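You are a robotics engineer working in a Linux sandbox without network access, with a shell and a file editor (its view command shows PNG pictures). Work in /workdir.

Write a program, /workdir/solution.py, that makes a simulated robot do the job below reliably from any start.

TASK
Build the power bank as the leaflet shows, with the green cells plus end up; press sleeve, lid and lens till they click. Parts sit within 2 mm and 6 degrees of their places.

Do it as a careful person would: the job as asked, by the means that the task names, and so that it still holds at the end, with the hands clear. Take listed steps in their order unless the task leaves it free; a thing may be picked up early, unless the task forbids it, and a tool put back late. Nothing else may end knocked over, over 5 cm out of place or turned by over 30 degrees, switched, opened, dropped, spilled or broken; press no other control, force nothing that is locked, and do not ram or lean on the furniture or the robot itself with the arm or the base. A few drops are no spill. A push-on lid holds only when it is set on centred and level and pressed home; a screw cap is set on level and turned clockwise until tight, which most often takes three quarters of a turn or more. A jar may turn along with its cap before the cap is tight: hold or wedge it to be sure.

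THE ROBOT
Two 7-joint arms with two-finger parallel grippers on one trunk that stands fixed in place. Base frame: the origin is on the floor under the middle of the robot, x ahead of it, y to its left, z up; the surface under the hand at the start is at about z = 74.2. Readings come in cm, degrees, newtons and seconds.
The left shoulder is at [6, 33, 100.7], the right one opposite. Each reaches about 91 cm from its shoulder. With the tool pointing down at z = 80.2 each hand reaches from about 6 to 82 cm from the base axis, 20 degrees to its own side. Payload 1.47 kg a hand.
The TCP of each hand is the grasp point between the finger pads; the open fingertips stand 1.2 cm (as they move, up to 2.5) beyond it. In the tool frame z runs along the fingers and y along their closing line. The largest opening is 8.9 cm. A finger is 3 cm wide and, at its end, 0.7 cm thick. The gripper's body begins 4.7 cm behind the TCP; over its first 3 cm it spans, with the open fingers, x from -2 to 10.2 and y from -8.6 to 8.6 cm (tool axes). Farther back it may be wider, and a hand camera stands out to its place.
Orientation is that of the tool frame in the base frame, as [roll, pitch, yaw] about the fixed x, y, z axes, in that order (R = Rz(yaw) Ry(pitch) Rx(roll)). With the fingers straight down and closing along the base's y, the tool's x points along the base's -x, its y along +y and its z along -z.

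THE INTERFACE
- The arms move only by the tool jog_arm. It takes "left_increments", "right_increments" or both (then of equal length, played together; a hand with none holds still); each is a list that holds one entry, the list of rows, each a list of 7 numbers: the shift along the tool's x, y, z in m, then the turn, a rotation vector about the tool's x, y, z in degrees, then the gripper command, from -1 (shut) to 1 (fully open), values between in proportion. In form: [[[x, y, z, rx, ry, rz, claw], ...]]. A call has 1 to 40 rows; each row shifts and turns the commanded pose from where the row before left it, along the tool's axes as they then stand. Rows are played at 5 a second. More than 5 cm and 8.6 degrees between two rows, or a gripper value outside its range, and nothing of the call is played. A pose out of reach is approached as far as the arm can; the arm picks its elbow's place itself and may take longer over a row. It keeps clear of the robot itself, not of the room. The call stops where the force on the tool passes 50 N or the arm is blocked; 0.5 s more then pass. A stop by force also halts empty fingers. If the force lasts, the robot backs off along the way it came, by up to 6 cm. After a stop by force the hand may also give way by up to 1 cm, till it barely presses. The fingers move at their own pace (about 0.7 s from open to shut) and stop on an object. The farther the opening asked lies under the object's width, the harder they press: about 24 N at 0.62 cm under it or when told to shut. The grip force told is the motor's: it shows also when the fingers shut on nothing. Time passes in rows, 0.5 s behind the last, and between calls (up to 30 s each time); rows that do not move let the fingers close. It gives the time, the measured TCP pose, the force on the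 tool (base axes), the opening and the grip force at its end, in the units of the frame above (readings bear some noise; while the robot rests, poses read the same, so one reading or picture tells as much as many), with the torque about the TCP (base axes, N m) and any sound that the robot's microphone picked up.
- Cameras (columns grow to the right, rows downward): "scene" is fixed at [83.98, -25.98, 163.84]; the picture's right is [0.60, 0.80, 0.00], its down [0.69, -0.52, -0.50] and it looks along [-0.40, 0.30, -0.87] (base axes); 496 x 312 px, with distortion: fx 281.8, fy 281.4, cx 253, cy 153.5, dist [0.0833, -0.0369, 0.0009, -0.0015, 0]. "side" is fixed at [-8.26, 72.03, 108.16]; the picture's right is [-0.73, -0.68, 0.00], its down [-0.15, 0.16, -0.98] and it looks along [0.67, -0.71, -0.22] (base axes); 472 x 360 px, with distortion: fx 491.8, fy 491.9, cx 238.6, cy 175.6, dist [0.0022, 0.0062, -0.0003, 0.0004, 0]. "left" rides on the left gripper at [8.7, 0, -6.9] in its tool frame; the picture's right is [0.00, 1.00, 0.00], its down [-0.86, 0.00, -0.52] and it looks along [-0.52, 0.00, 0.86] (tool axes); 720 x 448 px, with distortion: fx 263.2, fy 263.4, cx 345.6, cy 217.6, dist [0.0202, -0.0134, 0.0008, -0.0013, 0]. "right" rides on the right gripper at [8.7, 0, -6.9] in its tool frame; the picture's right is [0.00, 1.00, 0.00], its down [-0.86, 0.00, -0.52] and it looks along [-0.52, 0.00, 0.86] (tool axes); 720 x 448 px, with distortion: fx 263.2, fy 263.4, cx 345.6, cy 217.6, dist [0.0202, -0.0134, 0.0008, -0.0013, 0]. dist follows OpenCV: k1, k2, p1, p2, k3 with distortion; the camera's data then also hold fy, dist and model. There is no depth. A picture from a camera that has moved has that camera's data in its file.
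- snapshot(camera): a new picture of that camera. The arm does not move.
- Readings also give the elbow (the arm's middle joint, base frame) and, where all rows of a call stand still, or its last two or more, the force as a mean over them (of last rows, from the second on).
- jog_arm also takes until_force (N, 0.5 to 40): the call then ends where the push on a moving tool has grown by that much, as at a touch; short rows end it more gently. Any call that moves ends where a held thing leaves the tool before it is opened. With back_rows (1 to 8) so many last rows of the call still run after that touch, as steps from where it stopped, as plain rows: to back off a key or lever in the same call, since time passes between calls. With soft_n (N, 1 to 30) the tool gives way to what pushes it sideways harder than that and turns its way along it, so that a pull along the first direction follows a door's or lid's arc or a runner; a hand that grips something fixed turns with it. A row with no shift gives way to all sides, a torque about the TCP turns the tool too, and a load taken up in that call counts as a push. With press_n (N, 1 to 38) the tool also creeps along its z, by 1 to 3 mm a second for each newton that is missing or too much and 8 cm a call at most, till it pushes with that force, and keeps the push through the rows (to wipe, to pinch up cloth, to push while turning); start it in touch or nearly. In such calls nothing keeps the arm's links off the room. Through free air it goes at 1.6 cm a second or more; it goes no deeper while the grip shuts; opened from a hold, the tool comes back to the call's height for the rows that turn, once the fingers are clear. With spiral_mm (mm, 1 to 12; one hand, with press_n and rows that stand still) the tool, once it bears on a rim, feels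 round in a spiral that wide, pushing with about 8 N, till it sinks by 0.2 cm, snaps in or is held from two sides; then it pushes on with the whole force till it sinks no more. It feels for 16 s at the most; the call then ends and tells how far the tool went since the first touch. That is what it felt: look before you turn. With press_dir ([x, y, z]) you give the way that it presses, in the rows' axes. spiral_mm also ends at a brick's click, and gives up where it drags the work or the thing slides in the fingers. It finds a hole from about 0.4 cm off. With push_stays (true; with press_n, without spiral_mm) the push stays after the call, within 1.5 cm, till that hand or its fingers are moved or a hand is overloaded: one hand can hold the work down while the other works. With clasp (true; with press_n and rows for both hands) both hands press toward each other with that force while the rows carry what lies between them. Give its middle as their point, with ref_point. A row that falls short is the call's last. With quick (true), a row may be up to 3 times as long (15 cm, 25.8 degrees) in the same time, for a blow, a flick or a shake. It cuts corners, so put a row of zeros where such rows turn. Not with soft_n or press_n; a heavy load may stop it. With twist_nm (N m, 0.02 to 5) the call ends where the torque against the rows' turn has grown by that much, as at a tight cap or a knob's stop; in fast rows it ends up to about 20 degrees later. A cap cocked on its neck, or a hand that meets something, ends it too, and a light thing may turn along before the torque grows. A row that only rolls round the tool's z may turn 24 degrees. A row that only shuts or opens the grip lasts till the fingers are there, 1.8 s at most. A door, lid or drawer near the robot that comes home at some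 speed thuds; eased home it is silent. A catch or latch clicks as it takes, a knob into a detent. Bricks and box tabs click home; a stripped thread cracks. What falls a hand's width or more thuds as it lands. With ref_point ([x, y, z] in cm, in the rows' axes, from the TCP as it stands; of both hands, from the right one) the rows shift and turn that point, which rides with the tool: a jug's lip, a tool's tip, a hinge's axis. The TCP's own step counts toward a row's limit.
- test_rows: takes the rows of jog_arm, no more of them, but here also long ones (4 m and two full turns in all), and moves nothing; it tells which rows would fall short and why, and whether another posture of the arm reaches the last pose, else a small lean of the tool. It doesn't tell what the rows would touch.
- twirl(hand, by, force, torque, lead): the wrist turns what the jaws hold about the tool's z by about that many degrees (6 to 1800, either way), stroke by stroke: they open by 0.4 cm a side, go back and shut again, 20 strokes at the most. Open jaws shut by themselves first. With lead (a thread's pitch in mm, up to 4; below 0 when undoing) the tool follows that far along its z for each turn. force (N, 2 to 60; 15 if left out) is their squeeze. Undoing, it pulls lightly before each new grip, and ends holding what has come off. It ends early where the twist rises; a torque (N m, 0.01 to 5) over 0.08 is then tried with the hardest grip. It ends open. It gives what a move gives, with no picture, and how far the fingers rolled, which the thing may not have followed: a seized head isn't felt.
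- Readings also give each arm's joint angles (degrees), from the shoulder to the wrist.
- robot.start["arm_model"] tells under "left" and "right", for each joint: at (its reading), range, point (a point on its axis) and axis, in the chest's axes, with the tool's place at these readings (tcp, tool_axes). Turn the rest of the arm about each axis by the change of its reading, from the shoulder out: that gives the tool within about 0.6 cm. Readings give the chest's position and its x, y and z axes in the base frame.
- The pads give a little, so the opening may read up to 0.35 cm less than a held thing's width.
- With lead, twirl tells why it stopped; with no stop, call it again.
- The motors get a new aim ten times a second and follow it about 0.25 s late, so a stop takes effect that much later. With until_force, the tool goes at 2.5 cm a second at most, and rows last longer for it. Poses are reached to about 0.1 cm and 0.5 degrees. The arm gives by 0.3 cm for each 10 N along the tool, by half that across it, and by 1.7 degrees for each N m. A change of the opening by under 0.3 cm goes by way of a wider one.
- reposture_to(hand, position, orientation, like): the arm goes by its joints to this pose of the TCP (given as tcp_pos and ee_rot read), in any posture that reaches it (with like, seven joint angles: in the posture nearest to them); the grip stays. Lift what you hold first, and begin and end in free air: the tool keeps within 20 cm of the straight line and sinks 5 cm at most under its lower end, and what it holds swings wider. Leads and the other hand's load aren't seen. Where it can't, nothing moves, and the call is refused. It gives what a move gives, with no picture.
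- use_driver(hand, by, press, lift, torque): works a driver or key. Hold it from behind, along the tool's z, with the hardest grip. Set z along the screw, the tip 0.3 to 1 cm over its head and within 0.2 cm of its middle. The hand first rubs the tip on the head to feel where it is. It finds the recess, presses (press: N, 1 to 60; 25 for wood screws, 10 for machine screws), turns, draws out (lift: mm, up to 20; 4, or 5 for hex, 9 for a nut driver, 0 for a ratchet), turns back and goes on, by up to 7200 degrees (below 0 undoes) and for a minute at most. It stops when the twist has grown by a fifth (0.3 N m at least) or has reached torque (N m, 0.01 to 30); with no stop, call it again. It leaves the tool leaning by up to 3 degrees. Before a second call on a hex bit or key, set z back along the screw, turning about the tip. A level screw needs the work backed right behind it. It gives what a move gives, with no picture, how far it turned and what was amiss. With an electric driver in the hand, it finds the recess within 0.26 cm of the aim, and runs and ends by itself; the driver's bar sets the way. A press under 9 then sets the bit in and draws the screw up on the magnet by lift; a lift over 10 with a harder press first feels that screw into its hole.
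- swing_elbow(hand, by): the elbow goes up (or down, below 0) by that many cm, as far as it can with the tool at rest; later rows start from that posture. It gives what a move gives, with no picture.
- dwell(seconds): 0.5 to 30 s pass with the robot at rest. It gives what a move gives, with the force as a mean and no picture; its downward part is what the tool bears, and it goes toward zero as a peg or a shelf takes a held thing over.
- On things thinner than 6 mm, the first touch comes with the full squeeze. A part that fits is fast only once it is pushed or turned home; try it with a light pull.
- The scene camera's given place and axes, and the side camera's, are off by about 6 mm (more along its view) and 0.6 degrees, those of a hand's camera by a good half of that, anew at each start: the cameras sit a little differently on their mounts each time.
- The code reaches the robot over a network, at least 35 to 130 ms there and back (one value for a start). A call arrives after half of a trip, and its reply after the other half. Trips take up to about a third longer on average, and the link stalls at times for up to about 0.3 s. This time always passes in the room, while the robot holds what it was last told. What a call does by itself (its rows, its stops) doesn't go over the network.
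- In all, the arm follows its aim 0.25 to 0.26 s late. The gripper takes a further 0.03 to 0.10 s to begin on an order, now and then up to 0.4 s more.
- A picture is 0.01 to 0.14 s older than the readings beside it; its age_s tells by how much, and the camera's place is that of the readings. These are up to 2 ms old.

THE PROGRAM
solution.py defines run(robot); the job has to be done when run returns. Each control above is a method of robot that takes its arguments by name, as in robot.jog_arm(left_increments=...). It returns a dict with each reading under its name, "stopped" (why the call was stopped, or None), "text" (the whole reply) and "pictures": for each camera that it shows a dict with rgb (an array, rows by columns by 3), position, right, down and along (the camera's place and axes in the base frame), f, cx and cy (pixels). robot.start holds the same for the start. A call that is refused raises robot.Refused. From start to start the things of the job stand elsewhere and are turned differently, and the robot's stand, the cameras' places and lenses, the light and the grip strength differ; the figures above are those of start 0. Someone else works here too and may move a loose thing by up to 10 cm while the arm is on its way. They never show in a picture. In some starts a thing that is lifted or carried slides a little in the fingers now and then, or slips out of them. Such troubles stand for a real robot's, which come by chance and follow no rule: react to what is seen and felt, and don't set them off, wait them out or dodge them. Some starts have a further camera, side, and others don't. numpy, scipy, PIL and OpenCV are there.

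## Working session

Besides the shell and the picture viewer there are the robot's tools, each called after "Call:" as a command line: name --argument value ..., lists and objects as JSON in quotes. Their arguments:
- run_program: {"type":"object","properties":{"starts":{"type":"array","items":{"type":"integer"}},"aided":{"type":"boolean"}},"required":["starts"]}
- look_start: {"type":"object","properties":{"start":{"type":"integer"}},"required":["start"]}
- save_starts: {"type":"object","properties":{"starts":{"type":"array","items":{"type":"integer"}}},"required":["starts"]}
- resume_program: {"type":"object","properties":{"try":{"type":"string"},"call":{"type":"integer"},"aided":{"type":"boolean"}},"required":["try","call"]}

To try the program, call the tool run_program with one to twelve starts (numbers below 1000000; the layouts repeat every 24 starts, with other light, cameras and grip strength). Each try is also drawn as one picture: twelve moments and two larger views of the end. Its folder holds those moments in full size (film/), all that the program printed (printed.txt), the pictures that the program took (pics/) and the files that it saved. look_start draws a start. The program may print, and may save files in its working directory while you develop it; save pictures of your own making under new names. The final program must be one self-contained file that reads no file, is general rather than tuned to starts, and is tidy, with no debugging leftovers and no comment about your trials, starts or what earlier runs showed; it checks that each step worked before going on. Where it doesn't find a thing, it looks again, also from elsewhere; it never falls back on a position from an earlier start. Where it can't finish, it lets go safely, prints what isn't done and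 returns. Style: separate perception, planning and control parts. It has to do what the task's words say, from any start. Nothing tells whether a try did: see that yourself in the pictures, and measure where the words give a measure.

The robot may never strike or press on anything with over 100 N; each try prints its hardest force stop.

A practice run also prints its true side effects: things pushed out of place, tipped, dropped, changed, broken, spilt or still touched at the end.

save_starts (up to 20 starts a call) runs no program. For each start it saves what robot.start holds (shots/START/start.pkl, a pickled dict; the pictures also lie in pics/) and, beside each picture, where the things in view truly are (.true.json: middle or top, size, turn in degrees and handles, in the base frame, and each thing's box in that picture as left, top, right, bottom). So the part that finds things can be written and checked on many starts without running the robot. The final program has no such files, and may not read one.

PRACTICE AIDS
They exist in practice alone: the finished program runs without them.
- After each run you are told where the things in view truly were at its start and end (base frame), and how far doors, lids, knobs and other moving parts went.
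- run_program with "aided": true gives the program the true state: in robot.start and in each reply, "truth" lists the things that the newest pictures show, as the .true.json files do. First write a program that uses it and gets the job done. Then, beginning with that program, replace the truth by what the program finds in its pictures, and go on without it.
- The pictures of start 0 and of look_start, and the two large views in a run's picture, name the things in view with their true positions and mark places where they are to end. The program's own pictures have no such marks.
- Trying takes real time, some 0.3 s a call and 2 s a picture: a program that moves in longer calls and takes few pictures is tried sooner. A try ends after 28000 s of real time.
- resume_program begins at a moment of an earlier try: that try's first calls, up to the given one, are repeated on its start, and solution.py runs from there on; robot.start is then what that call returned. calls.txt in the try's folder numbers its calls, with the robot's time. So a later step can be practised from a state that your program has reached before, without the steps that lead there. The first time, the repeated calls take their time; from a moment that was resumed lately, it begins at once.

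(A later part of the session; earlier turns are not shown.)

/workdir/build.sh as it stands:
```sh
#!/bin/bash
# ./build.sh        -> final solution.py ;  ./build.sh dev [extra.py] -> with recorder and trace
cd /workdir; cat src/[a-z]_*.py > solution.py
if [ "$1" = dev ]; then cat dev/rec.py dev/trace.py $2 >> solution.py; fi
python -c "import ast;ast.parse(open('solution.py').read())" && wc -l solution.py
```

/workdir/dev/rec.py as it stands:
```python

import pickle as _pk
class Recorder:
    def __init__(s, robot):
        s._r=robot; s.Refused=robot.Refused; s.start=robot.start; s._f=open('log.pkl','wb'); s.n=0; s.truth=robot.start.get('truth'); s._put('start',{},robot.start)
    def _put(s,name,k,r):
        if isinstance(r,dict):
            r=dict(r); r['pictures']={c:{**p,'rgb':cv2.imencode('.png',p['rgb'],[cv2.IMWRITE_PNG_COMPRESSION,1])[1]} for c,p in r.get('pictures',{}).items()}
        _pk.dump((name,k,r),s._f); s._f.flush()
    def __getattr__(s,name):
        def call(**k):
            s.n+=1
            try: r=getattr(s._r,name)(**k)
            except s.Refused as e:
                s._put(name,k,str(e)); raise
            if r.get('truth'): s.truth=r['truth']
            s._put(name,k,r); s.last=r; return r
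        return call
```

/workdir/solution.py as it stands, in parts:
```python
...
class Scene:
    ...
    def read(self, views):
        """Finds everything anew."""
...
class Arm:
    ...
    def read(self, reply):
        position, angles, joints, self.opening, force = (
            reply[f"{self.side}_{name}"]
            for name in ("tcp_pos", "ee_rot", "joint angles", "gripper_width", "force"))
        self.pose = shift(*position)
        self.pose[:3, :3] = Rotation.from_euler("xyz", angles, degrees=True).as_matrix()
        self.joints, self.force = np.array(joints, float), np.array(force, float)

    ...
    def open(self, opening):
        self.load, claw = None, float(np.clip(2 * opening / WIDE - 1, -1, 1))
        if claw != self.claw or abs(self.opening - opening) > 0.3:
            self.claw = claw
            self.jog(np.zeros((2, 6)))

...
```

```bash
cd /workdir; ./build.sh dev; wc -l solution.py src/*; python -c "import ast;ast.parse(open('solution.py').read())"; cat src/j_task.py
```

```text
2262 solution.py
  2262 solution.py
   118 src/a_base.py
    47 src/b_hand.py
   260 src/c_shapes.py
   252 src/d_view.py
   216 src/e_fit.py
   184 src/f_find.py
   204 src/g_scene.py
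   413 src/h_plan.py
   127 src/i_control.py
   377 src/j_task.py
  4460 total


class Builder:
    """Carries out the planner's moves, looking before and after each of them."""

    def __init__(self, robot):
        chest = shift(*robot.start["chest position"])
        chest[:3, :3] = np.transpose(robot.start["chest axes"])
        self.arms = {side: Arm(robot, side) for side in SIDES}
        self.scene = Scene()
        self.planner = Planner(self.scene, {side: Kinematics(robot.start["arm_model"][side], chest)
                                            for side in SIDES})

    # Getting about

    def room(self, arm):
        if self.scene.mat is not None:
            return self.planner.room(arm.load and arm.load.thing)
        return None

    def points(self, arm):
        return arm.load.points if arm.load else finger_points(round(arm.opening, 1))

    def rise(self, arm, stride=3.0):
        """Lifts the hand straight up, clear of all things."""
        room = self.room(arm)
        goal = room.raised(arm.pose, self.points(arm)) if room else arm.pose
        if goal[2, 3] > arm.pose[2, 3] + 0.3:
            arm.glide(goal, stride)

    def travel(self, arm, goal):
        """Takes a hand over the table to a tool pose; the other hand gets out of the way first."""
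        for other in self.arms.values():
            park = PARKS[other.side]
            if other is not arm and np.linalg.norm(other.pose[:3, 3] - park[:3, 3]) > 2:
                self.fly(other, park)
        self.fly(arm, goal)

    def fly(self, arm, goal):
        self.rise(arm)
        route = self.planner.route(arm.side, arm.joints, goal, self.room(arm), self.points(arm))
        if not route:
            raise Trouble("a place is out of the arm's reach")
        for joints in route[:-1]:
            self.hop(arm, joints)
        self.hop(arm, route[-1], goal)

    def hop(self, arm, joints, goal=None, halvings=2):
        """Takes an arm to a posture; a way that the robot refuses is tried in shorter pieces."""
        goal = self.planner.arms[arm.side].forward(joints)[0] if goal is None else goal
        try:
            arm.fly(goal, joints)
        except Refusal:
            if halvings:
                self.hop(arm, (arm.joints + joints) / 2, None, halvings - 1)
                self.hop(arm, joints, goal, halvings - 1)
            else:
                arm.go(goal)

    # Looking

    def tour(self, viewpoints):
        """Pictures from those of the given tool poses that can be reached."""
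        views = []
        for side, tool in sorted(viewpoints, key=lambda viewpoint: SIDES[viewpoint[0]]):
            try:
                self.rise(self.arms[side])
                self.arms[side].open(WIDE)
                self.travel(self.arms[side], tool)
                views.append(self.arms[side].look())
            except Trouble as trouble:
                print(f"Leaving out a view: {trouble}.")
        return views

    def survey(self):
        """Looks the table over, and again from near by at what is missing or in doubt."""
        views = self.tour(SURVEY)
        if self.scene.mat is None:
            gains, mounts = balance(views), calibrate(views)
            for side in gains:
                self.arms[side].gain, self.arms[side].mount = gains[side], mounts[side]
        self.scene.read(views)
        spots = [(thing.middle, yaw_of(thing.pose @ ON_END) + np.array([90, -90, 0, 180]))
                 for thing in self.scene.doubtful]
        if self.scene.missing():
            low, high = self.scene.mat
            spots += [(point, (40, -140)) for point in grid(
                np.linspace(low[0] + 2, high[0], 3), np.linspace(low[1] - 4, high[1] + 8, 5),
                [GROUND]).reshape(-1, 3)]
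        if spots:
            self.scene.read(views + self.tour(
                [viewpoint for spot in spots for viewpoint in self.planner.viewpoints(*spot)]))

    def check_around(self, view, point, apart_from=None):
        gone = self.scene.gone(view, point, apart_from)
        if gone:
            raise Trouble(f"the {gone.shape.name} is no longer where it was")

    def find_again(self, thing, views):
        """Measures a loose part anew in some fresh views. If they disagree, the last one counts."""
        views = self.scene.screened(thing, views)
        seen = remeasure(thing, views)
        last = follow(seen, views[-1:])
        if np.linalg.norm(last.middle - seen.middle) > 0.3 and last.quality > seen.quality + 0.1:
            seen = last
        if seen.quality < 0.45 or refuted(seen, views[-1]):
            raise Trouble(f"the {thing.shape.name} does not show where it should be")
        thing.pose = seen.pose

    def find_in_hand(self, arm, view, carried=True):
        """Measures how the part lies in the fingers. Returns it as a thing."""
        load = arm.load
        load.pose, quality = seen_in_hand(load.thing.shape, load.grasp.squared(load.pose), view, carried)
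        if quality < 0.35:
            raise Trouble(f"the {load.thing.shape.name} does not show in the fingers as it should")
        return Thing(load.thing.shape, arm.held)

    def find_bank(self, step, views):
        """Measures the part that guides a step, and moves the whole bank with it."""
        guide = self.scene.guide(step)
        views = self.scene.screened(guide, views)
        seen = follow(guide, views)
        if seen.quality < 0.4 or refuted(seen, views[-1]):
            raise Trouble("the bank does not show where it should be")
        self.scene.move_bank(seen.pose @ inverse(guide.pose))

    # Handling

    def take(self, arm, move):
        """Comes down on a part, measuring it on the way, grips it and lifts it."""
        thing, grasp, room = move.thing, move.grasp, self.planner.room(move.thing)
        self.rise(arm)
        arm.open(grasp.opening)
        tool, views = thing.pose @ grasp.tool, []
        if tool[2, 2] > -0.9:
            views = self.tour(itertools.islice(self.planner.viewpoints(
                thing.middle, yaw_of(tool) + np.array([180, 90, -90, 0])), 1))
            arm.open(grasp.opening)
        self.travel(arm, room.raised(tool, grasp.fingers))
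        views.append(arm.look())
        self.check_around(views[0], thing.middle)
        self.find_again(thing, views)
        tool = thing.pose @ grasp.tool
        depth = thing.hull[:, 2].max() + 1.0 - place(tool, grasp.fingers)[:, 2].min()
        arm.align(tool, np.zeros(3), 0.15)
        if arm.sink(arm.pose[2, 3] - tool[2, 3] - depth, 0.5, 5):
            raise Trouble(f"something is in the way to the {thing.shape.name}")
        self.find_again(thing, views + [arm.look()])
        tool = thing.pose @ grasp.tool
        arm.align(tool, fingertip(grasp.width) * Z, 0.05)
        arm.sink(arm.pose[2, 3] - tool[2, 3], 0.25, 4)
        if arm.pose[2, 3] > tool[2, 3] + 0.3:
            raise Trouble(f"the fingers did not get down round the {thing.shape.name}")
        arm.shut()
        if abs(arm.opening - grasp.width + 0.1) > 0.3:
            raise Trouble(f"the fingers did not close on the {thing.shape.name} as they should")
        arm.load = Load(thing, grasp, grasp.squared(inverse(arm.pose) @ thing.pose), arm.opening)
        self.find_in_hand(arm, self.scene.screened(thing, [arm.look()])[0], carried=False)
        self.rise(arm, 1.5)

    def let_go(self, arm, pose):
        """Leaves the part, which should then settle at a pose."""
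        load = arm.load
        load.thing.pose, load.thing.views = pose, []
        arm.open(load.grasp.opening)
        self.rise(arm, 1.5)

    def set_down(self, arm, goal):
        """Stands the part in the hand on the mat."""
        load = arm.load
        self.travel(arm, self.room(arm).raised(goal @ inverse(load.pose), load.points))
        view = arm.look()
        self.check_around(view.without([self.find_in_hand(arm, view)]), goal[:3, 3], load.thing)
        self.lower_onto_mat(arm, goal)
        self.find_again(load.thing, [arm.look()])

    def lower_onto_mat(self, arm, goal):
        tool = goal @ inverse(arm.load.pose)
        arm.align(tool, arm.load.pose[:3, 3], 0.15)
        if arm.sink(arm.pose[2, 3] - tool[2, 3] - 0.8, 0.5, 5):
            raise Trouble(f"something is in the way of the {arm.load.thing.shape.name}")
        arm.sink(1.6, 0.1, 2.5)
        self.let_go(arm, slid(Thing(arm.load.thing.shape, goal), arm.held))

    def tool_for(self, arm, step, height):
        """The tool pose that holds the part so high over its seat, turned as little as need be."""
        seat = min(fitting(step.shape, self.scene.seat(step), arm.held),
                   key=lambda pose: angle_between(pose, arm.held))
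        return shift(z=height) @ seat @ inverse(arm.load.pose)

    def height(self, arm, step):
        return arm.held[2, 3] - self.scene.seat(step)[2, 3]

    def aim(self, arm, step, tool):
        """Measures the bank and the part in the hand from two places, ending close over the bank."""
        self.travel(arm, self.planner.overlook(arm.side, self.room(arm), tool, arm.load.points))
        view = arm.look()
        views = [view.behind([self.find_in_hand(arm, view)])]
        self.find_bank(step, views)
        top = max(thing.hull[:, 2].max() for thing in self.scene.built.values())
        tool = self.tool_for(arm, step, top + 0.9 - self.scene.seat(step)[2, 3])
        arm.go(arm.level_with(tool))
        arm.go(tool, 1.5)
        view = arm.look()
        self.find_bank(step, views + [view.behind([self.find_in_hand(arm, view)])])

    def arrived(self, arm, step):
        if step.clicks:
            return arm.clicked
        return self.height(arm, step) < step.drop + (0.3 if step.drop else 0.14)

    def enter(self, arm, step):
        """Lowers the part into its place, feeling past any rim. Returns whether it got there."""
        point, arm.clicked = arm.load.pose[:3, 3], False
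        arm.align(self.tool_for(arm, step, 0), point, 0.1)
        if arm.sink(self.height(arm, step) - step.entry - 0.25, 0.3, 3):
            return False
        arm.align(self.tool_for(arm, step, 0), point, 0.04)
        arm.sink(self.height(arm, step) - (step.drop or -0.4), 0.1 if step.entry < 3 else 0.15, 3)
        if not self.arrived(arm, step) and step.entry < 1:
            self.find_in_hand(arm, arm.look())
        for attempt in range(3):
            if step.clicks and not arm.clicked and self.height(arm, step) < 0.27:
                arm.sink(self.height(arm, step) + 0.9, 0.08, step.force)
            if step.feel and attempt < 2 and not self.arrived(arm, step):
                arm.feel(step.force)
        if step.drop and self.height(arm, step) < step.drop - 0.3:
            arm.glide(shift(z=step.drop - self.height(arm, step)) @ arm.pose, 0.3)
        return self.arrived(arm, step) or step.clicks and self.height(arm, step) < 0.3

    def build_in(self, arm, move):
        """Takes the part in the hand to its seat, presses it home and checks that it sits there."""
        step, load = move.step, arm.load
        for _ in range(4):
            self.aim(arm, step, move.goal @ inverse(load.pose))
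            if self.enter(arm, step):
                break
            arm.glide(shift(z=2) @ arm.pose, 0.5)
            self.rise(arm, 1.5)
        else:
            raise Trouble(f"the {step.shape.name} does not go into its place")
        self.let_go(arm, self.tool_for(arm, step, 0) @ load.pose)
        if step.clicks and not arm.clicked:
            arm = self.press_home(step)
        self.inspect(arm, step, load.thing)

    def press_home(self, step):
        """Presses the part that lies in a step's place with the fingertips. Returns the arm."""
        opening = 2 * step.shape.half[1] - 0.8
        side, tool = self.planner.pressing(step, opening)
        arm = self.arms[side]
        self.rise(arm)
        arm.open(opening)
        self.travel(arm, self.room(arm).raised(tool, self.points(arm)))
        arm.clicked = False
        arm.sink(arm.pose[2, 3] - tool[2, 3] - 0.7, 0.4, 3)
        arm.align(tool, np.zeros(3), 0.08)
        arm.sink(arm.pose[2, 3] - tool[2, 3] + 1.2, 0.08, step.force + 8)
        home = arm.clicked or abs(arm.pose[2, 3] - tool[2, 3]) < 0.15
        self.rise(arm, 1.5)
        if not home:
            raise Trouble(f"the {step.shape.name} does not click home")
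        return arm

    def inspect(self, arm, step, thing):
        """Looks at a part in its place from two sides, and counts it as built in if it sits well."""
        views = [arm.look()] + self.tour(itertools.islice(self.planner.viewpoints(
            thing.middle, yaw_of(arm.pose) + np.array([-70, 70, 0, -110, 110]), [arm.side]), 1))
        if step.drop:
            self.find_bank(step, [view.behind([thing]) for view in views])
            thing.pose = untwisted(self.scene.seat(step), thing.pose)
        seen = fit(step.shape, thing.pose, self.scene.screened(thing, views))
        pose = slid(thing, untwisted(seen.pose, thing.pose) if step.shape.round else seen.pose)
        if not step.drop and apart(pose, thing.pose) > 0.2:
            self.scene.move_bank(pose @ inverse(thing.pose))
        if seen.quality < 0.4 or not self.scene.sits(step, seen):
            raise Trouble(f"the {step.shape.name} does not sit in its place")
        thing.pose = pose
        self.scene.add(step, thing)

    def adopt(self, step, thing):
        """Finishes a step whose part was found lying in its place."""
        thing.pose = slid(Thing(step.shape, self.scene.seat(step)), thing.pose)
        if step.clicks:
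            self.inspect(self.press_home(step), step, thing)
        else:
            self.scene.add(step, thing)

    def carry_out(self, move):
        arm = self.arms[move.side]
        tool = move.thing.pose @ move.grasp.tool
        try:
            self.take(arm, move)
        except Trouble:
            self.planner.shunned.append((move.side, tool))
            raise
        if move.step:
            self.build_in(arm, move)
        else:
            self.set_down(arm, move.goal)

    def empty_hands(self):
        """Sets down whatever a hand holds, at a free place, and lifts the hands clear."""
        for arm in self.arms.values():
            if arm.load:
                grasp = replace(arm.load.grasp, tool=inverse(arm.load.pose))
                goal = self.planner.refuge(arm.side, arm.load.thing, grasp, arm.held)
                self.travel(arm, self.room(arm).raised(goal @ inverse(arm.load.pose), arm.load.points))
                self.lower_onto_mat(arm, goal)
            elif arm.claw == -1:
                arm.open(arm.opening + 0.8)
            self.rise(arm)

    # The job

    def place_foot(self):
        foot = next(thing for thing in self.scene.loose if thing.shape is FOOT)
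        move = self.planner.to_site(foot)
        if move and (apart(move.goal, foot.pose) > 4 or angle_between(move.goal, foot.pose) > 15):
            self.carry_out(move)
        if tilt_of(foot.pose) > 5:
            raise Trouble("the foot does not stand")
        self.scene.add(STEPS[0], foot)

    def advance(self, step):
        """Does the next thing that a step needs."""
        if not any(thing.shape is step.shape for thing in self.scene.loose):
            raise Trouble(f"the {step.shape.name} is not to be found")
        if step.shape is FOOT:
            self.place_foot()
        elif thing := self.scene.in_place(step):
            self.adopt(step, thing)
        elif move := self.planner.advance(step):
            self.carry_out(move)
        else:
            raise Trouble(f"there is no way to take the {step.shape.name}")

    def work(self):
        """Does the steps that are still open, in their order."""
        for step in STEPS:
            for _ in range(6):
                if step not in self.scene.built:
                    self.advance(step)
            if step not in self.scene.built:
                raise Trouble(f"the {step.shape.name} was moved about in vain")

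    def withdraw(self):
        """Empties the hands and takes them away from the work."""
        for _ in range(3):
            try:
                self.empty_hands()
                for side, arm in self.arms.items():
                    self.fly(arm, PARKS[side])
                return
            except Trouble as trouble:
                print(f"While withdrawing: {trouble}.")

    def build(self):
        """Works till the bank is built, starting from a new survey after each trouble."""
        fruitless, most = 0, 0
        while fruitless < 5:
            try:
                self.empty_hands()
                self.survey()
                self.work()
                break
            except Trouble as trouble:
                print(f"Looking again, as {trouble}.")
            fruitless = 1 if len(self.scene.built) > most else fruitless + 1
            most = max(most, len(self.scene.built))
        self.withdraw()
        left = [step.shape.name for step in STEPS if step not in self.scene.built]
        print("Not built in: " + ", ".join(left) + "." if left else "The power bank is built.")


def run(robot):
    Builder(robot).build()
```

```bash
cd /workdir; cat src/i_control.py src/c_shapes.py
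```

```text
# ======================================================================================
# Control
# ======================================================================================


class Trouble(Exception):
    """Something is not as it should be; the table needs a new look."""


class Refusal(Trouble):
    """The robot has refused a call, and nothing has moved."""


@dataclass
class Load:
    """The part in a hand, its pose in the tool frame, and the width that the grip read."""
    thing: Thing
    grasp: Grasp
    pose: np.ndarray
    width: float

    @property
    def points(self):
        return np.vstack([self.grasp.fingers, place(self.pose, self.thing.shape.cloud[::5])])


class Arm:
    """One arm with its hand and camera. Each call renews its readings and checks its load."""

    def __init__(self, robot, side):
        self.robot, self.side = robot, side
        self.claw, self.load, self.clicked = 1.0, None, False
        self.mount, self.gain = np.zeros(6), None
        self.read(robot.start)

    def read(self, reply):
        position, angles, joints, self.opening, force = (
            reply[f"{self.side}_{name}"]
            for name in ("tcp_pos", "ee_rot", "joint angles", "gripper_width", "force"))
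        self.pose = shift(*position)
        self.pose[:3, :3] = Rotation.from_euler("xyz", angles, degrees=True).as_matrix()
        self.joints, self.force = np.array(joints, float), np.array(force, float)

    @property
    def held(self):
        """Where the part in the hand is."""
        return self.pose @ self.load.pose

    def call(self, control, **arguments):
        """Works one of the robot's controls. Returns whether that was stopped."""
        try:
            reply = getattr(self.robot, control)(**arguments)
        except self.robot.Refused as refusal:
            raise Refusal(f"{control} was refused ({refusal})") from refusal
        self.read(reply)
        self.clicked |= any("heard" in line and ("snap" in line or "click" in line)
                            for line in reply["text"].splitlines())
        if self.load and self.opening < self.load.width - 0.35:
            lost, self.load = self.load.thing, None
            raise Trouble(f"the {lost.shape.name} has left the fingers")
        return bool(reply["stopped"])

    def jog(self, steps, **options):
        rows = [[*map(float, step[:3] / 100), *map(float, step[3:]), self.claw] for step in steps]
        return any(self.call("jog_arm", **{self.side + "_increments": [rows[k:k + 40]]}, **options)
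                   for k in range(0, len(rows), 40))

    def glide(self, goal, stride=3.0, **options):
        """Goes straight to a tool pose in rows of a given length. Returns whether it was stopped."""
        whole = step_of(inverse(self.pose) @ goal)
        count = int(max(np.linalg.norm(whole[:3]) / stride, np.linalg.norm(whole[3:]) / 6)) + 1
        poses = motion(np.linspace(0, 1, count + 1)[:, None] * whole)
        return self.jog([step_of(inverse(a) @ b) for a, b in zip(poses, poses[1:])], **options)

    def go(self, goal, stride=3.0):
        """Goes straight to a tool pose where nothing should be in the way."""
        if self.glide(goal, stride) or np.linalg.norm(self.pose[:3, 3] - goal[:3, 3]) > 1:
            raise Trouble("the hand did not get where it was sent")

    def level_with(self, goal):
        """A tool pose, moved to the height at which the hand is."""
        return shift(z=self.pose[2, 3] - goal[2, 3]) @ goal

    def align(self, goal, point, tolerance):
        """Brings a point of the tool frame over where it lies in a goal pose, keeping the height."""
        for round_ in range(3):
            miss = (place(goal, point) - place(self.pose, point)) * [1, 1, 0]
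            askew = round_ == 0 and angle_between(goal, self.pose) > 0.4
            if not askew and np.linalg.norm(miss) < tolerance:
                return
            self.glide(self.level_with(goal) if askew else shift(*miss) @ self.pose, 1.0)

    def sink(self, depth, stride, touch):
        """Goes down by so much, or until the push has grown by `touch`. Returns whether it has."""
        return depth > 0.02 and self.glide(shift(z=-depth) @ self.pose, stride, until_force=touch)

    def feel(self, force):
        """Feels round on a rim till the part in the hand sinks in, and pushes it on."""
        self.jog(np.zeros((3, 6)), press_n=force, spiral_mm=3)

    def fly(self, goal, joints):
        """Goes by the joints to a tool pose in free air."""
        angles = Rotation.from_matrix(goal[:3, :3]).as_euler("xyz", degrees=True)
        if self.call("reposture_to", hand=self.side, position=goal[:3, 3].tolist(),
                     orientation=angles.tolist(), like=joints.tolist()):
            raise Trouble("the arm was stopped on its way")

    def open(self, opening):
        self.load, claw = None, float(np.clip(2 * opening / WIDE - 1, -1, 1))
        if claw != self.claw or abs(self.opening - opening) > 0.3:
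            self.claw = claw
            self.jog(np.zeros((2, 6)))

    def shut(self):
        self.claw = -1.0
        self.jog(np.zeros((3, 6)))

    def look(self):
        """A picture, taken once the arm has come to rest."""
        self.call("dwell", seconds=0.5)
        picture = self.robot.snapshot(camera=self.side)["pictures"][self.side]
        view = View(self.side, picture, self.pose, self.opening, self.mount)
        if self.gain is not None:
            view.develop(self.gain)
        return view
# Colours of faces that look up, in a picture that is scaled to give the mat its own colour.
PALETTE = {"mat": (70, 115, 90), "white": (200, 200, 190), "metal": (160, 160, 160),
           "grey": (60, 60, 60), "black": (15, 15, 15), "green": (85, 185, 90),
           "pcb": (42, 100, 58), "yellow": (200, 140, 35), "orange": (185, 90, 40),
           "blue": (40, 65, 125)}
COLOURS = list(PALETTE)


@dataclass(frozen=True)
class Prism:
    """An upright solid with rounded corners, or a hollow; `on` is the colour around it."""
    x: float
    y: float
    half_x: float
    half_y: float
    corner: float
    bottom: float
    top: float
    colour: str
    on: str = "mat"
    hollow: bool = False

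    def moved(self, x, y, z):
        return replace(self, x=self.x + x, y=self.y + y, bottom=self.bottom + z, top=self.top + z)

    def covers(self, x, y):
        dx = np.maximum(np.abs(x - self.x) - self.half_x + self.corner, 0)
        dy = np.maximum(np.abs(y - self.y) - self.half_y + self.corner, 0)
        return dx * dx + dy * dy <= self.corner ** 2

    def centre_of_corner(self, outward):
        core = np.array([self.half_x, self.half_y]) - self.corner
        return np.array([self.x, self.y]) + np.sign(outward) * core

    def outline(self, spacing=0.22):
        """Points round the prism as seen from above, and their outward directions."""
        count = 4 * int(np.pi * self.corner / 2 / spacing + 0.45)
        angles = (np.arange(count) + 0.5) * 2 * np.pi / max(count, 1)
        outward = np.c_[np.cos(angles), np.sin(angles)]
        points = [self.centre_of_corner(outward) + self.corner * outward]
        normals = [outward]
        half = np.array([self.half_x, self.half_y])
        for axis, sign in itertools.product((0, 1), (1, -1)):
            straight = half[1 - axis] - self.corner
            along = np.linspace(-straight, straight, int(2 * straight / spacing) + 2)[1:-1]
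            normal = sign * np.eye(2)[axis]
            points.append([self.x, self.y] + normal * half + np.outer(along, np.eye(2)[1 - axis]))
            normals.append(np.tile(normal, (len(along), 1)))
        return np.vstack(points), np.vstack(normals)


def disc(x, y, radius, bottom, top, colour, on="mat", hollow=False):
    return Prism(x, y, radius, radius, radius, bottom, top, colour, on, hollow)


UPRIGHT, ON_SIDE, ON_END, OVERTURNED = np.eye(4), turn(X, 90), turn(Y, 90), turn(X, 180)


class Shape:
    """What a part looks like from any side, and the room it takes.

    `mark` is the place of a triangle on its front; `rests` are the attitudes and the heights
    over the mat in which it is looked for.
    """

    CELL = 0.05

    def __init__(self, name, prisms, mark=None, rests=((UPRIGHT, 0),)):
        self.name, self.prisms, self.mark, self.rests = name, prisms, mark, rests
        self.colour = COLOURS.index(prisms[0].colour)
        self.round = all(p.x == p.y == 0 and p.corner == p.half_x for p in prisms)
        self.twofold = abs(sum(p.y for p in prisms)) < 0.01
        self.half = np.max([(abs(p.x) + p.half_x, abs(p.y) + p.half_y) for p in prisms], 0)
        self.height = max(p.top for p in prisms)
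        self.middle = Z * self.height / 2
        self.radius = np.linalg.norm([*self.half, self.height / 2])
        self.origin = -np.r_[self.half, 0] - 3.5 * self.CELL
        x, y, z = (np.arange(low, high + 0.2, self.CELL)
                   for low, high in zip(self.origin, [*self.half, self.height]))
        self.voxels = np.zeros((len(x), len(y), len(z)), np.uint8)
        for p in prisms:
            layers = self.voxels[:, :, slice(*np.searchsorted(z, [p.bottom, p.top + p.hollow / 10]))]
            layers[p.covers(x[:, None], y)] = 0 if p.hollow else COLOURS.index(p.colour) + 1
        solid = self.voxels > 0
        where = np.argwhere(solid & ~ndimage.binary_erosion(solid))
        where = where[where.sum(1) % 3 == 0]
        self.skin = self.origin + where * self.CELL
        self.skin_colours = self.voxels[tuple(where.T)] - 1
        self.cloud = self.skin[np.unique(where // 5, axis=0, return_index=True)[1]]
        self.hull = self.skin[ConvexHull(self.skin).vertices]
        self.templates = {}

    def contains(self, points):
        index = np.rint((points - self.origin) / self.CELL).astype(int)
        index = np.clip(index, 0, np.array(self.voxels.shape) - 1)
        return self.voxels[index[..., 0], index[..., 1], index[..., 2]] > 0

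    def resting(self, attitude, lift=0.0):
        """The pose in which it lies on the mat in that attitude, its middle over the origin."""
        turned = attitude @ shift(*-self.middle)
        return shift(z=GROUND + lift - place(turned, self.hull)[:, 2].min()) @ turned

    def face_up(self, pose):
        """The direction, in its own frame, that is upward in the rest nearest to a pose."""
        up = pose[2, :3]
        if self.round and abs(up[2]) < 0.7:
            return unit(up * [1, 1, 0])
        return np.where(np.arange(3) == np.abs(up).argmax(), np.sign(up), 0)

    def template(self, towards):
        """Points seen from a direction, and their colours (-1 for those beside the part)."""
        towards = tuple(np.rint(4 * unit(towards)).astype(int))
        if towards not in self.templates:
            ahead = unit(towards)
            right = unit(np.cross(ahead, [0.31, 0.17, 0.05]))
            cell = 0.15
            size = int(2 * self.radius / cell) + 12
            order = np.argsort(self.skin @ ahead)
            basis = np.array([right, np.cross(ahead, right)])
            at = np.rint((self.skin[order] - self.middle) @ basis.T / cell).astype(int) + size // 2
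            nearest = np.full((size, size), -1)
            nearest[at[:, 0], at[:, 1]] = order
            gap, source = ndimage.distance_transform_edt(nearest < 0, return_indices=True)
            offset = np.moveaxis(np.indices((size, size)) - source, 0, -1) * cell
            chosen = nearest[source[0], source[1]]
            points = self.skin[chosen] + offset @ basis
            colours = np.where(gap == 0, self.skin_colours[chosen].astype(int), -1)
            inner = ndimage.binary_erosion(nearest >= 0)
            rim = inner & ~ndimage.binary_erosion(inner, iterations=3)
            groups = [((gap > 0.9) & (gap < 3), -1)]
            groups += [(zone & (colours == colour), colour) for colour in range(len(COLOURS))
                       for zone in (rim, inner & ~rim)]
            rows = []
            for group, colour in groups:
                if group.sum() > 3:
                    count = int(min(group.sum(), 2.6 * np.sqrt(group.sum())))
                    rows.append(np.c_[np.random.default_rng(0).permutation(points[group])[:count],
                                      np.full(count, colour)])
            rows = np.vstack(rows)
            self.templates[towards] = rows[:, :3], rows[:, 3].astype(int)
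        return self.templates[towards]

    def probes(self, rest):
        """Points that show from above and aslant in a rest, by their colour; and a ring round."""
        ways = [Z, 1.3 * Z + X, 1.3 * Z - X, 1.3 * Z + Y, 1.3 * Z - Y]
        templates = [self.template(way @ rest[:3, :3]) for way in ways]
        points, colours = (np.concatenate(column) for column in zip(*templates))
        random = np.random.default_rng(0)
        groups = {colour: random.permutation(points[colours == colour])[
            :int(2.5 * np.sqrt((colours == colour).sum()))] for colour in set(colours) - {-1}}
        ring = templates[0][0][templates[0][1] < 0]
        nearest = self.cloud[np.linalg.norm(ring[:, None] - self.cloud, axis=-1).argmin(1)]
        away = (ring - nearest) @ rest[:3, :3].T * [1, 1, 0]
        return groups, ring + 0.5 * unit(away) @ rest[:3, :3]

    def edges(self, eye):
        """The edges that show from a place.

        Returns points, tangents, outward directions, the normals of the faces within, the
        prisms' numbers, and whether the prism's own wall shows beyond the edge.
        """
        rows = []
        for number, p in enumerate(self.prisms):
            if p.colour == p.on:
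                continue
            flat, normal = p.outline()
            outward = np.c_[normal, 0 * normal[:, 0]]
            tall = p.top - p.bottom > 0.3 and not p.hollow
            front = (((eye[:2] - flat) * normal).sum(1) > 0) & tall
            for level, up in ((p.top, Z), (p.bottom, -Z))[:1 + tall]:
                points = np.c_[flat, np.full(len(flat), level)]
                face, axial = (eye - points[0]) @ up > 0, np.tile(up, (len(flat), 1))
                wall = (unit(eye - points) * outward).sum(1) * (p.top - p.bottom) > 0.2
                probes = points + 0.08 * (outward * (-1 if p.hollow else 1) + (up if face else Z))
                rows.append(np.c_[points, np.cross(Z, outward), outward if face else axial,
                                  axial if face else outward, probes, np.full(len(flat), number),
                                  front & face][~front | wall & (p.half_x > 1) if face else front])
            to_eye = eye[:2] - [p.x, p.y]
            if p.top - p.bottom > 1.2 and not p.hollow and np.linalg.norm(to_eye) > 2 * p.half_x:
                levels = np.arange(p.bottom + 0.3, p.top - 0.2, 0.25)
                for sign in (1, -1):
                    centre = p.centre_of_corner(sign * np.array([-to_eye[1], to_eye[0]]))
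                    line = eye[:2] - centre
                    angle = np.arctan2(line[1], line[0]) + \
                        sign * np.arccos(p.corner / np.linalg.norm(line))
                    out = np.array([np.cos(angle), np.sin(angle), 0])
                    rows += [[np.r_[point, Z, out, out, point + 0.08 * out, number, 0]]
                             for point in np.r_[centre, 0] + p.corner * out + np.outer(levels, Z)]
        rows = np.vstack(rows)
        probes = rows[:, 12:15]
        march = probes + unit(eye - probes) * np.arange(0, 2 * self.radius, 0.1)[:, None, None]
        rows = rows[~self.contains(march).any(0)]
        return *np.split(rows[:, :12], 4, axis=1), rows[:, 15].astype(int), rows[:, 16] > 0


HOLES = [(x, y) for y in (1.1, -1.1) for x in (-2.2, 0.0, 2.2)]
FOOT = Shape("foot", [Prism(0, 0, 3.5, 2.4, 0.45, 0, 3.6, "black"),
                      Prism(0, 0, 3.8, 2.7, 0.7, 0.1, 0.75, "black"),
                      Prism(0, 0, 3.45, 2.35, 0.45, 3.5, 3.6, "grey", "grey")]
             + [disc(x, y, 0.96, 0.75, 3.55, "black", "grey", True) for x, y in HOLES]
             + [disc(x, y, 0.49, 0.7, 0.85, "metal", "black") for x, y in HOLES],
             mark=(0, -2.4, 1.9))
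CELL = Shape("green cell", [disc(0, 0, 0.9, 0, 6.4, "green"),
                            disc(0, 0, 0.66, 6.33, 6.44, "white", "green")],
             rests=[(UPRIGHT, 0), (ON_END, -0.1), (turn(Y, 62), -0.1)])
CELL_PACK = Shape("cells", [prism.moved(x, y, 0) for x, y in HOLES for prism in CELL.prisms])
CAP = Shape("cap", [Prism(0, 0, 3.5, 2.4, 0.45, 0, 1.08, "yellow"),
                    Prism(0, 0, 3.15, 2.15, 0.1, 1.08, 1.35, "yellow", "yellow"),
                    Prism(0, 0, 3.0, 2.0, 0.1, 1.08, 1.35, "yellow", "yellow", True)]
            + [Prism(0, y, 2.6, 0.35, 0.03, 1.0, 1.1, "metal", "yellow") for y in (-1.1, 1.1)])
BOARD = Shape("board", [Prism(0, 0, 2.93, 1.93, 0.2, 0, 0.1, "pcb"),
                        disc(0, 0.8, 0.52, 0.1, 0.27, "white", "pcb"),
                        disc(0, 0.8, 0.22, 0.2, 0.29, "yellow", "white"),
                        Prism(-2.0, 0.89, 0.63, 0.63, 0.2, 0.1, 0.61, "grey", "pcb"),
                        disc(2.1, 0.9, 0.37, 0.1, 0.88, "blue", "pcb")]
              + [Prism(x, -1.03, 0.71, 0.37, 0.05, bottom, top, colour, "pcb")
                 for x in (-1.6, 1.6)
                 for bottom, top, colour in ((0.1, 1.2, "pcb"), (1.2, 1.29, "metal"))],
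              rests=[(UPRIGHT, 0), (UPRIGHT, 0.6), (UPRIGHT, 1.2)])
SLEEVE = Shape("sleeve", [Prism(0, 0, 3.8, 2.7, 0.7, 0, 7.7, "blue"),
                          Prism(0, 0, 3.54, 2.44, 0.5, 0, 7.7, "black", "blue", True)],
               mark=(0, -2.7, 1.2), rests=[(UPRIGHT, 0), (ON_SIDE, 0), (ON_END, 0)])
LID = Shape("lid", [Prism(0, 0, 3.82, 2.72, 0.72, 0.3, 1.0, "white"),
                    Prism(0, 0, 3.5, 2.4, 0.45, 0, 0.3, "white", "white"),
                    disc(0, 0.8, 0.9, 0, 1.0, "black", "white", True)]
            + [Prism(x, -1.0, 0.71, 0.36, 0.03, 0, 1.0, "black", "white", True)
               for x in (-1.6, 1.6)])
LENS = Shape("lens", [disc(0, 0, 1.2, 0.6, 1.43, "orange"), disc(0, 0, 0.88, 0, 0.6, "orange"),
                      disc(0, 0, 0.93, 1.35, 1.44, "metal", "orange")])

RACK_HOLES = [(x, y) for x in (-7.2, -2.4, 2.4, 7.2) for y in (-2.4, 2.4)]
RACK = Shape("rack", [Prism(0, 0, 9.5, 4.6, 0.1, 0, 2.3, "white")]
             + [disc(x, y, 0.98, 0.5, 2.3, "grey", "white", True) for x, y in RACK_HOLES])
LEAFLET_WIDTH, LEAFLET_HEIGHT, LEAFLET_LEAN = 42.0, 27.0, 66.0


@dataclass(frozen=True)
class Step:
    """One part's place in the foot's frame, and how it gets there.

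    At `entry` over its seat it begins to fit into or round the others. It is let go `drop` over
    its seat, or else pressed down with `force`. A part that the fingers hold off its middle
    would tip on a rim, so only those with `feel` are pushed about to find their way in.
    """
    shape: Shape
    seat: tuple
    entry: float
    force: float = 5.0
    drop: float = 0.0
    clicks: bool = False
    feel: bool = True


STEPS = [Step(FOOT, (0, 0, 0), 0),
         *(Step(CELL, (x, y, 0.75), 2.85, drop=1.6) for x, y in HOLES),
         Step(CAP, (0, 0, 6.5), 0.75),
         Step(BOARD, (0, 0, 7.6), 0.3, feel=False),
         Step(SLEEVE, (0, 0, 0.8), 7.05, force=20, clicks=True),
         Step(LID, (0, 0, 8.2), 0.7, force=24, clicks=True),
         Step(LENS, (0, 0.8, 8.6), 0.6, force=20, clicks=True)]
```

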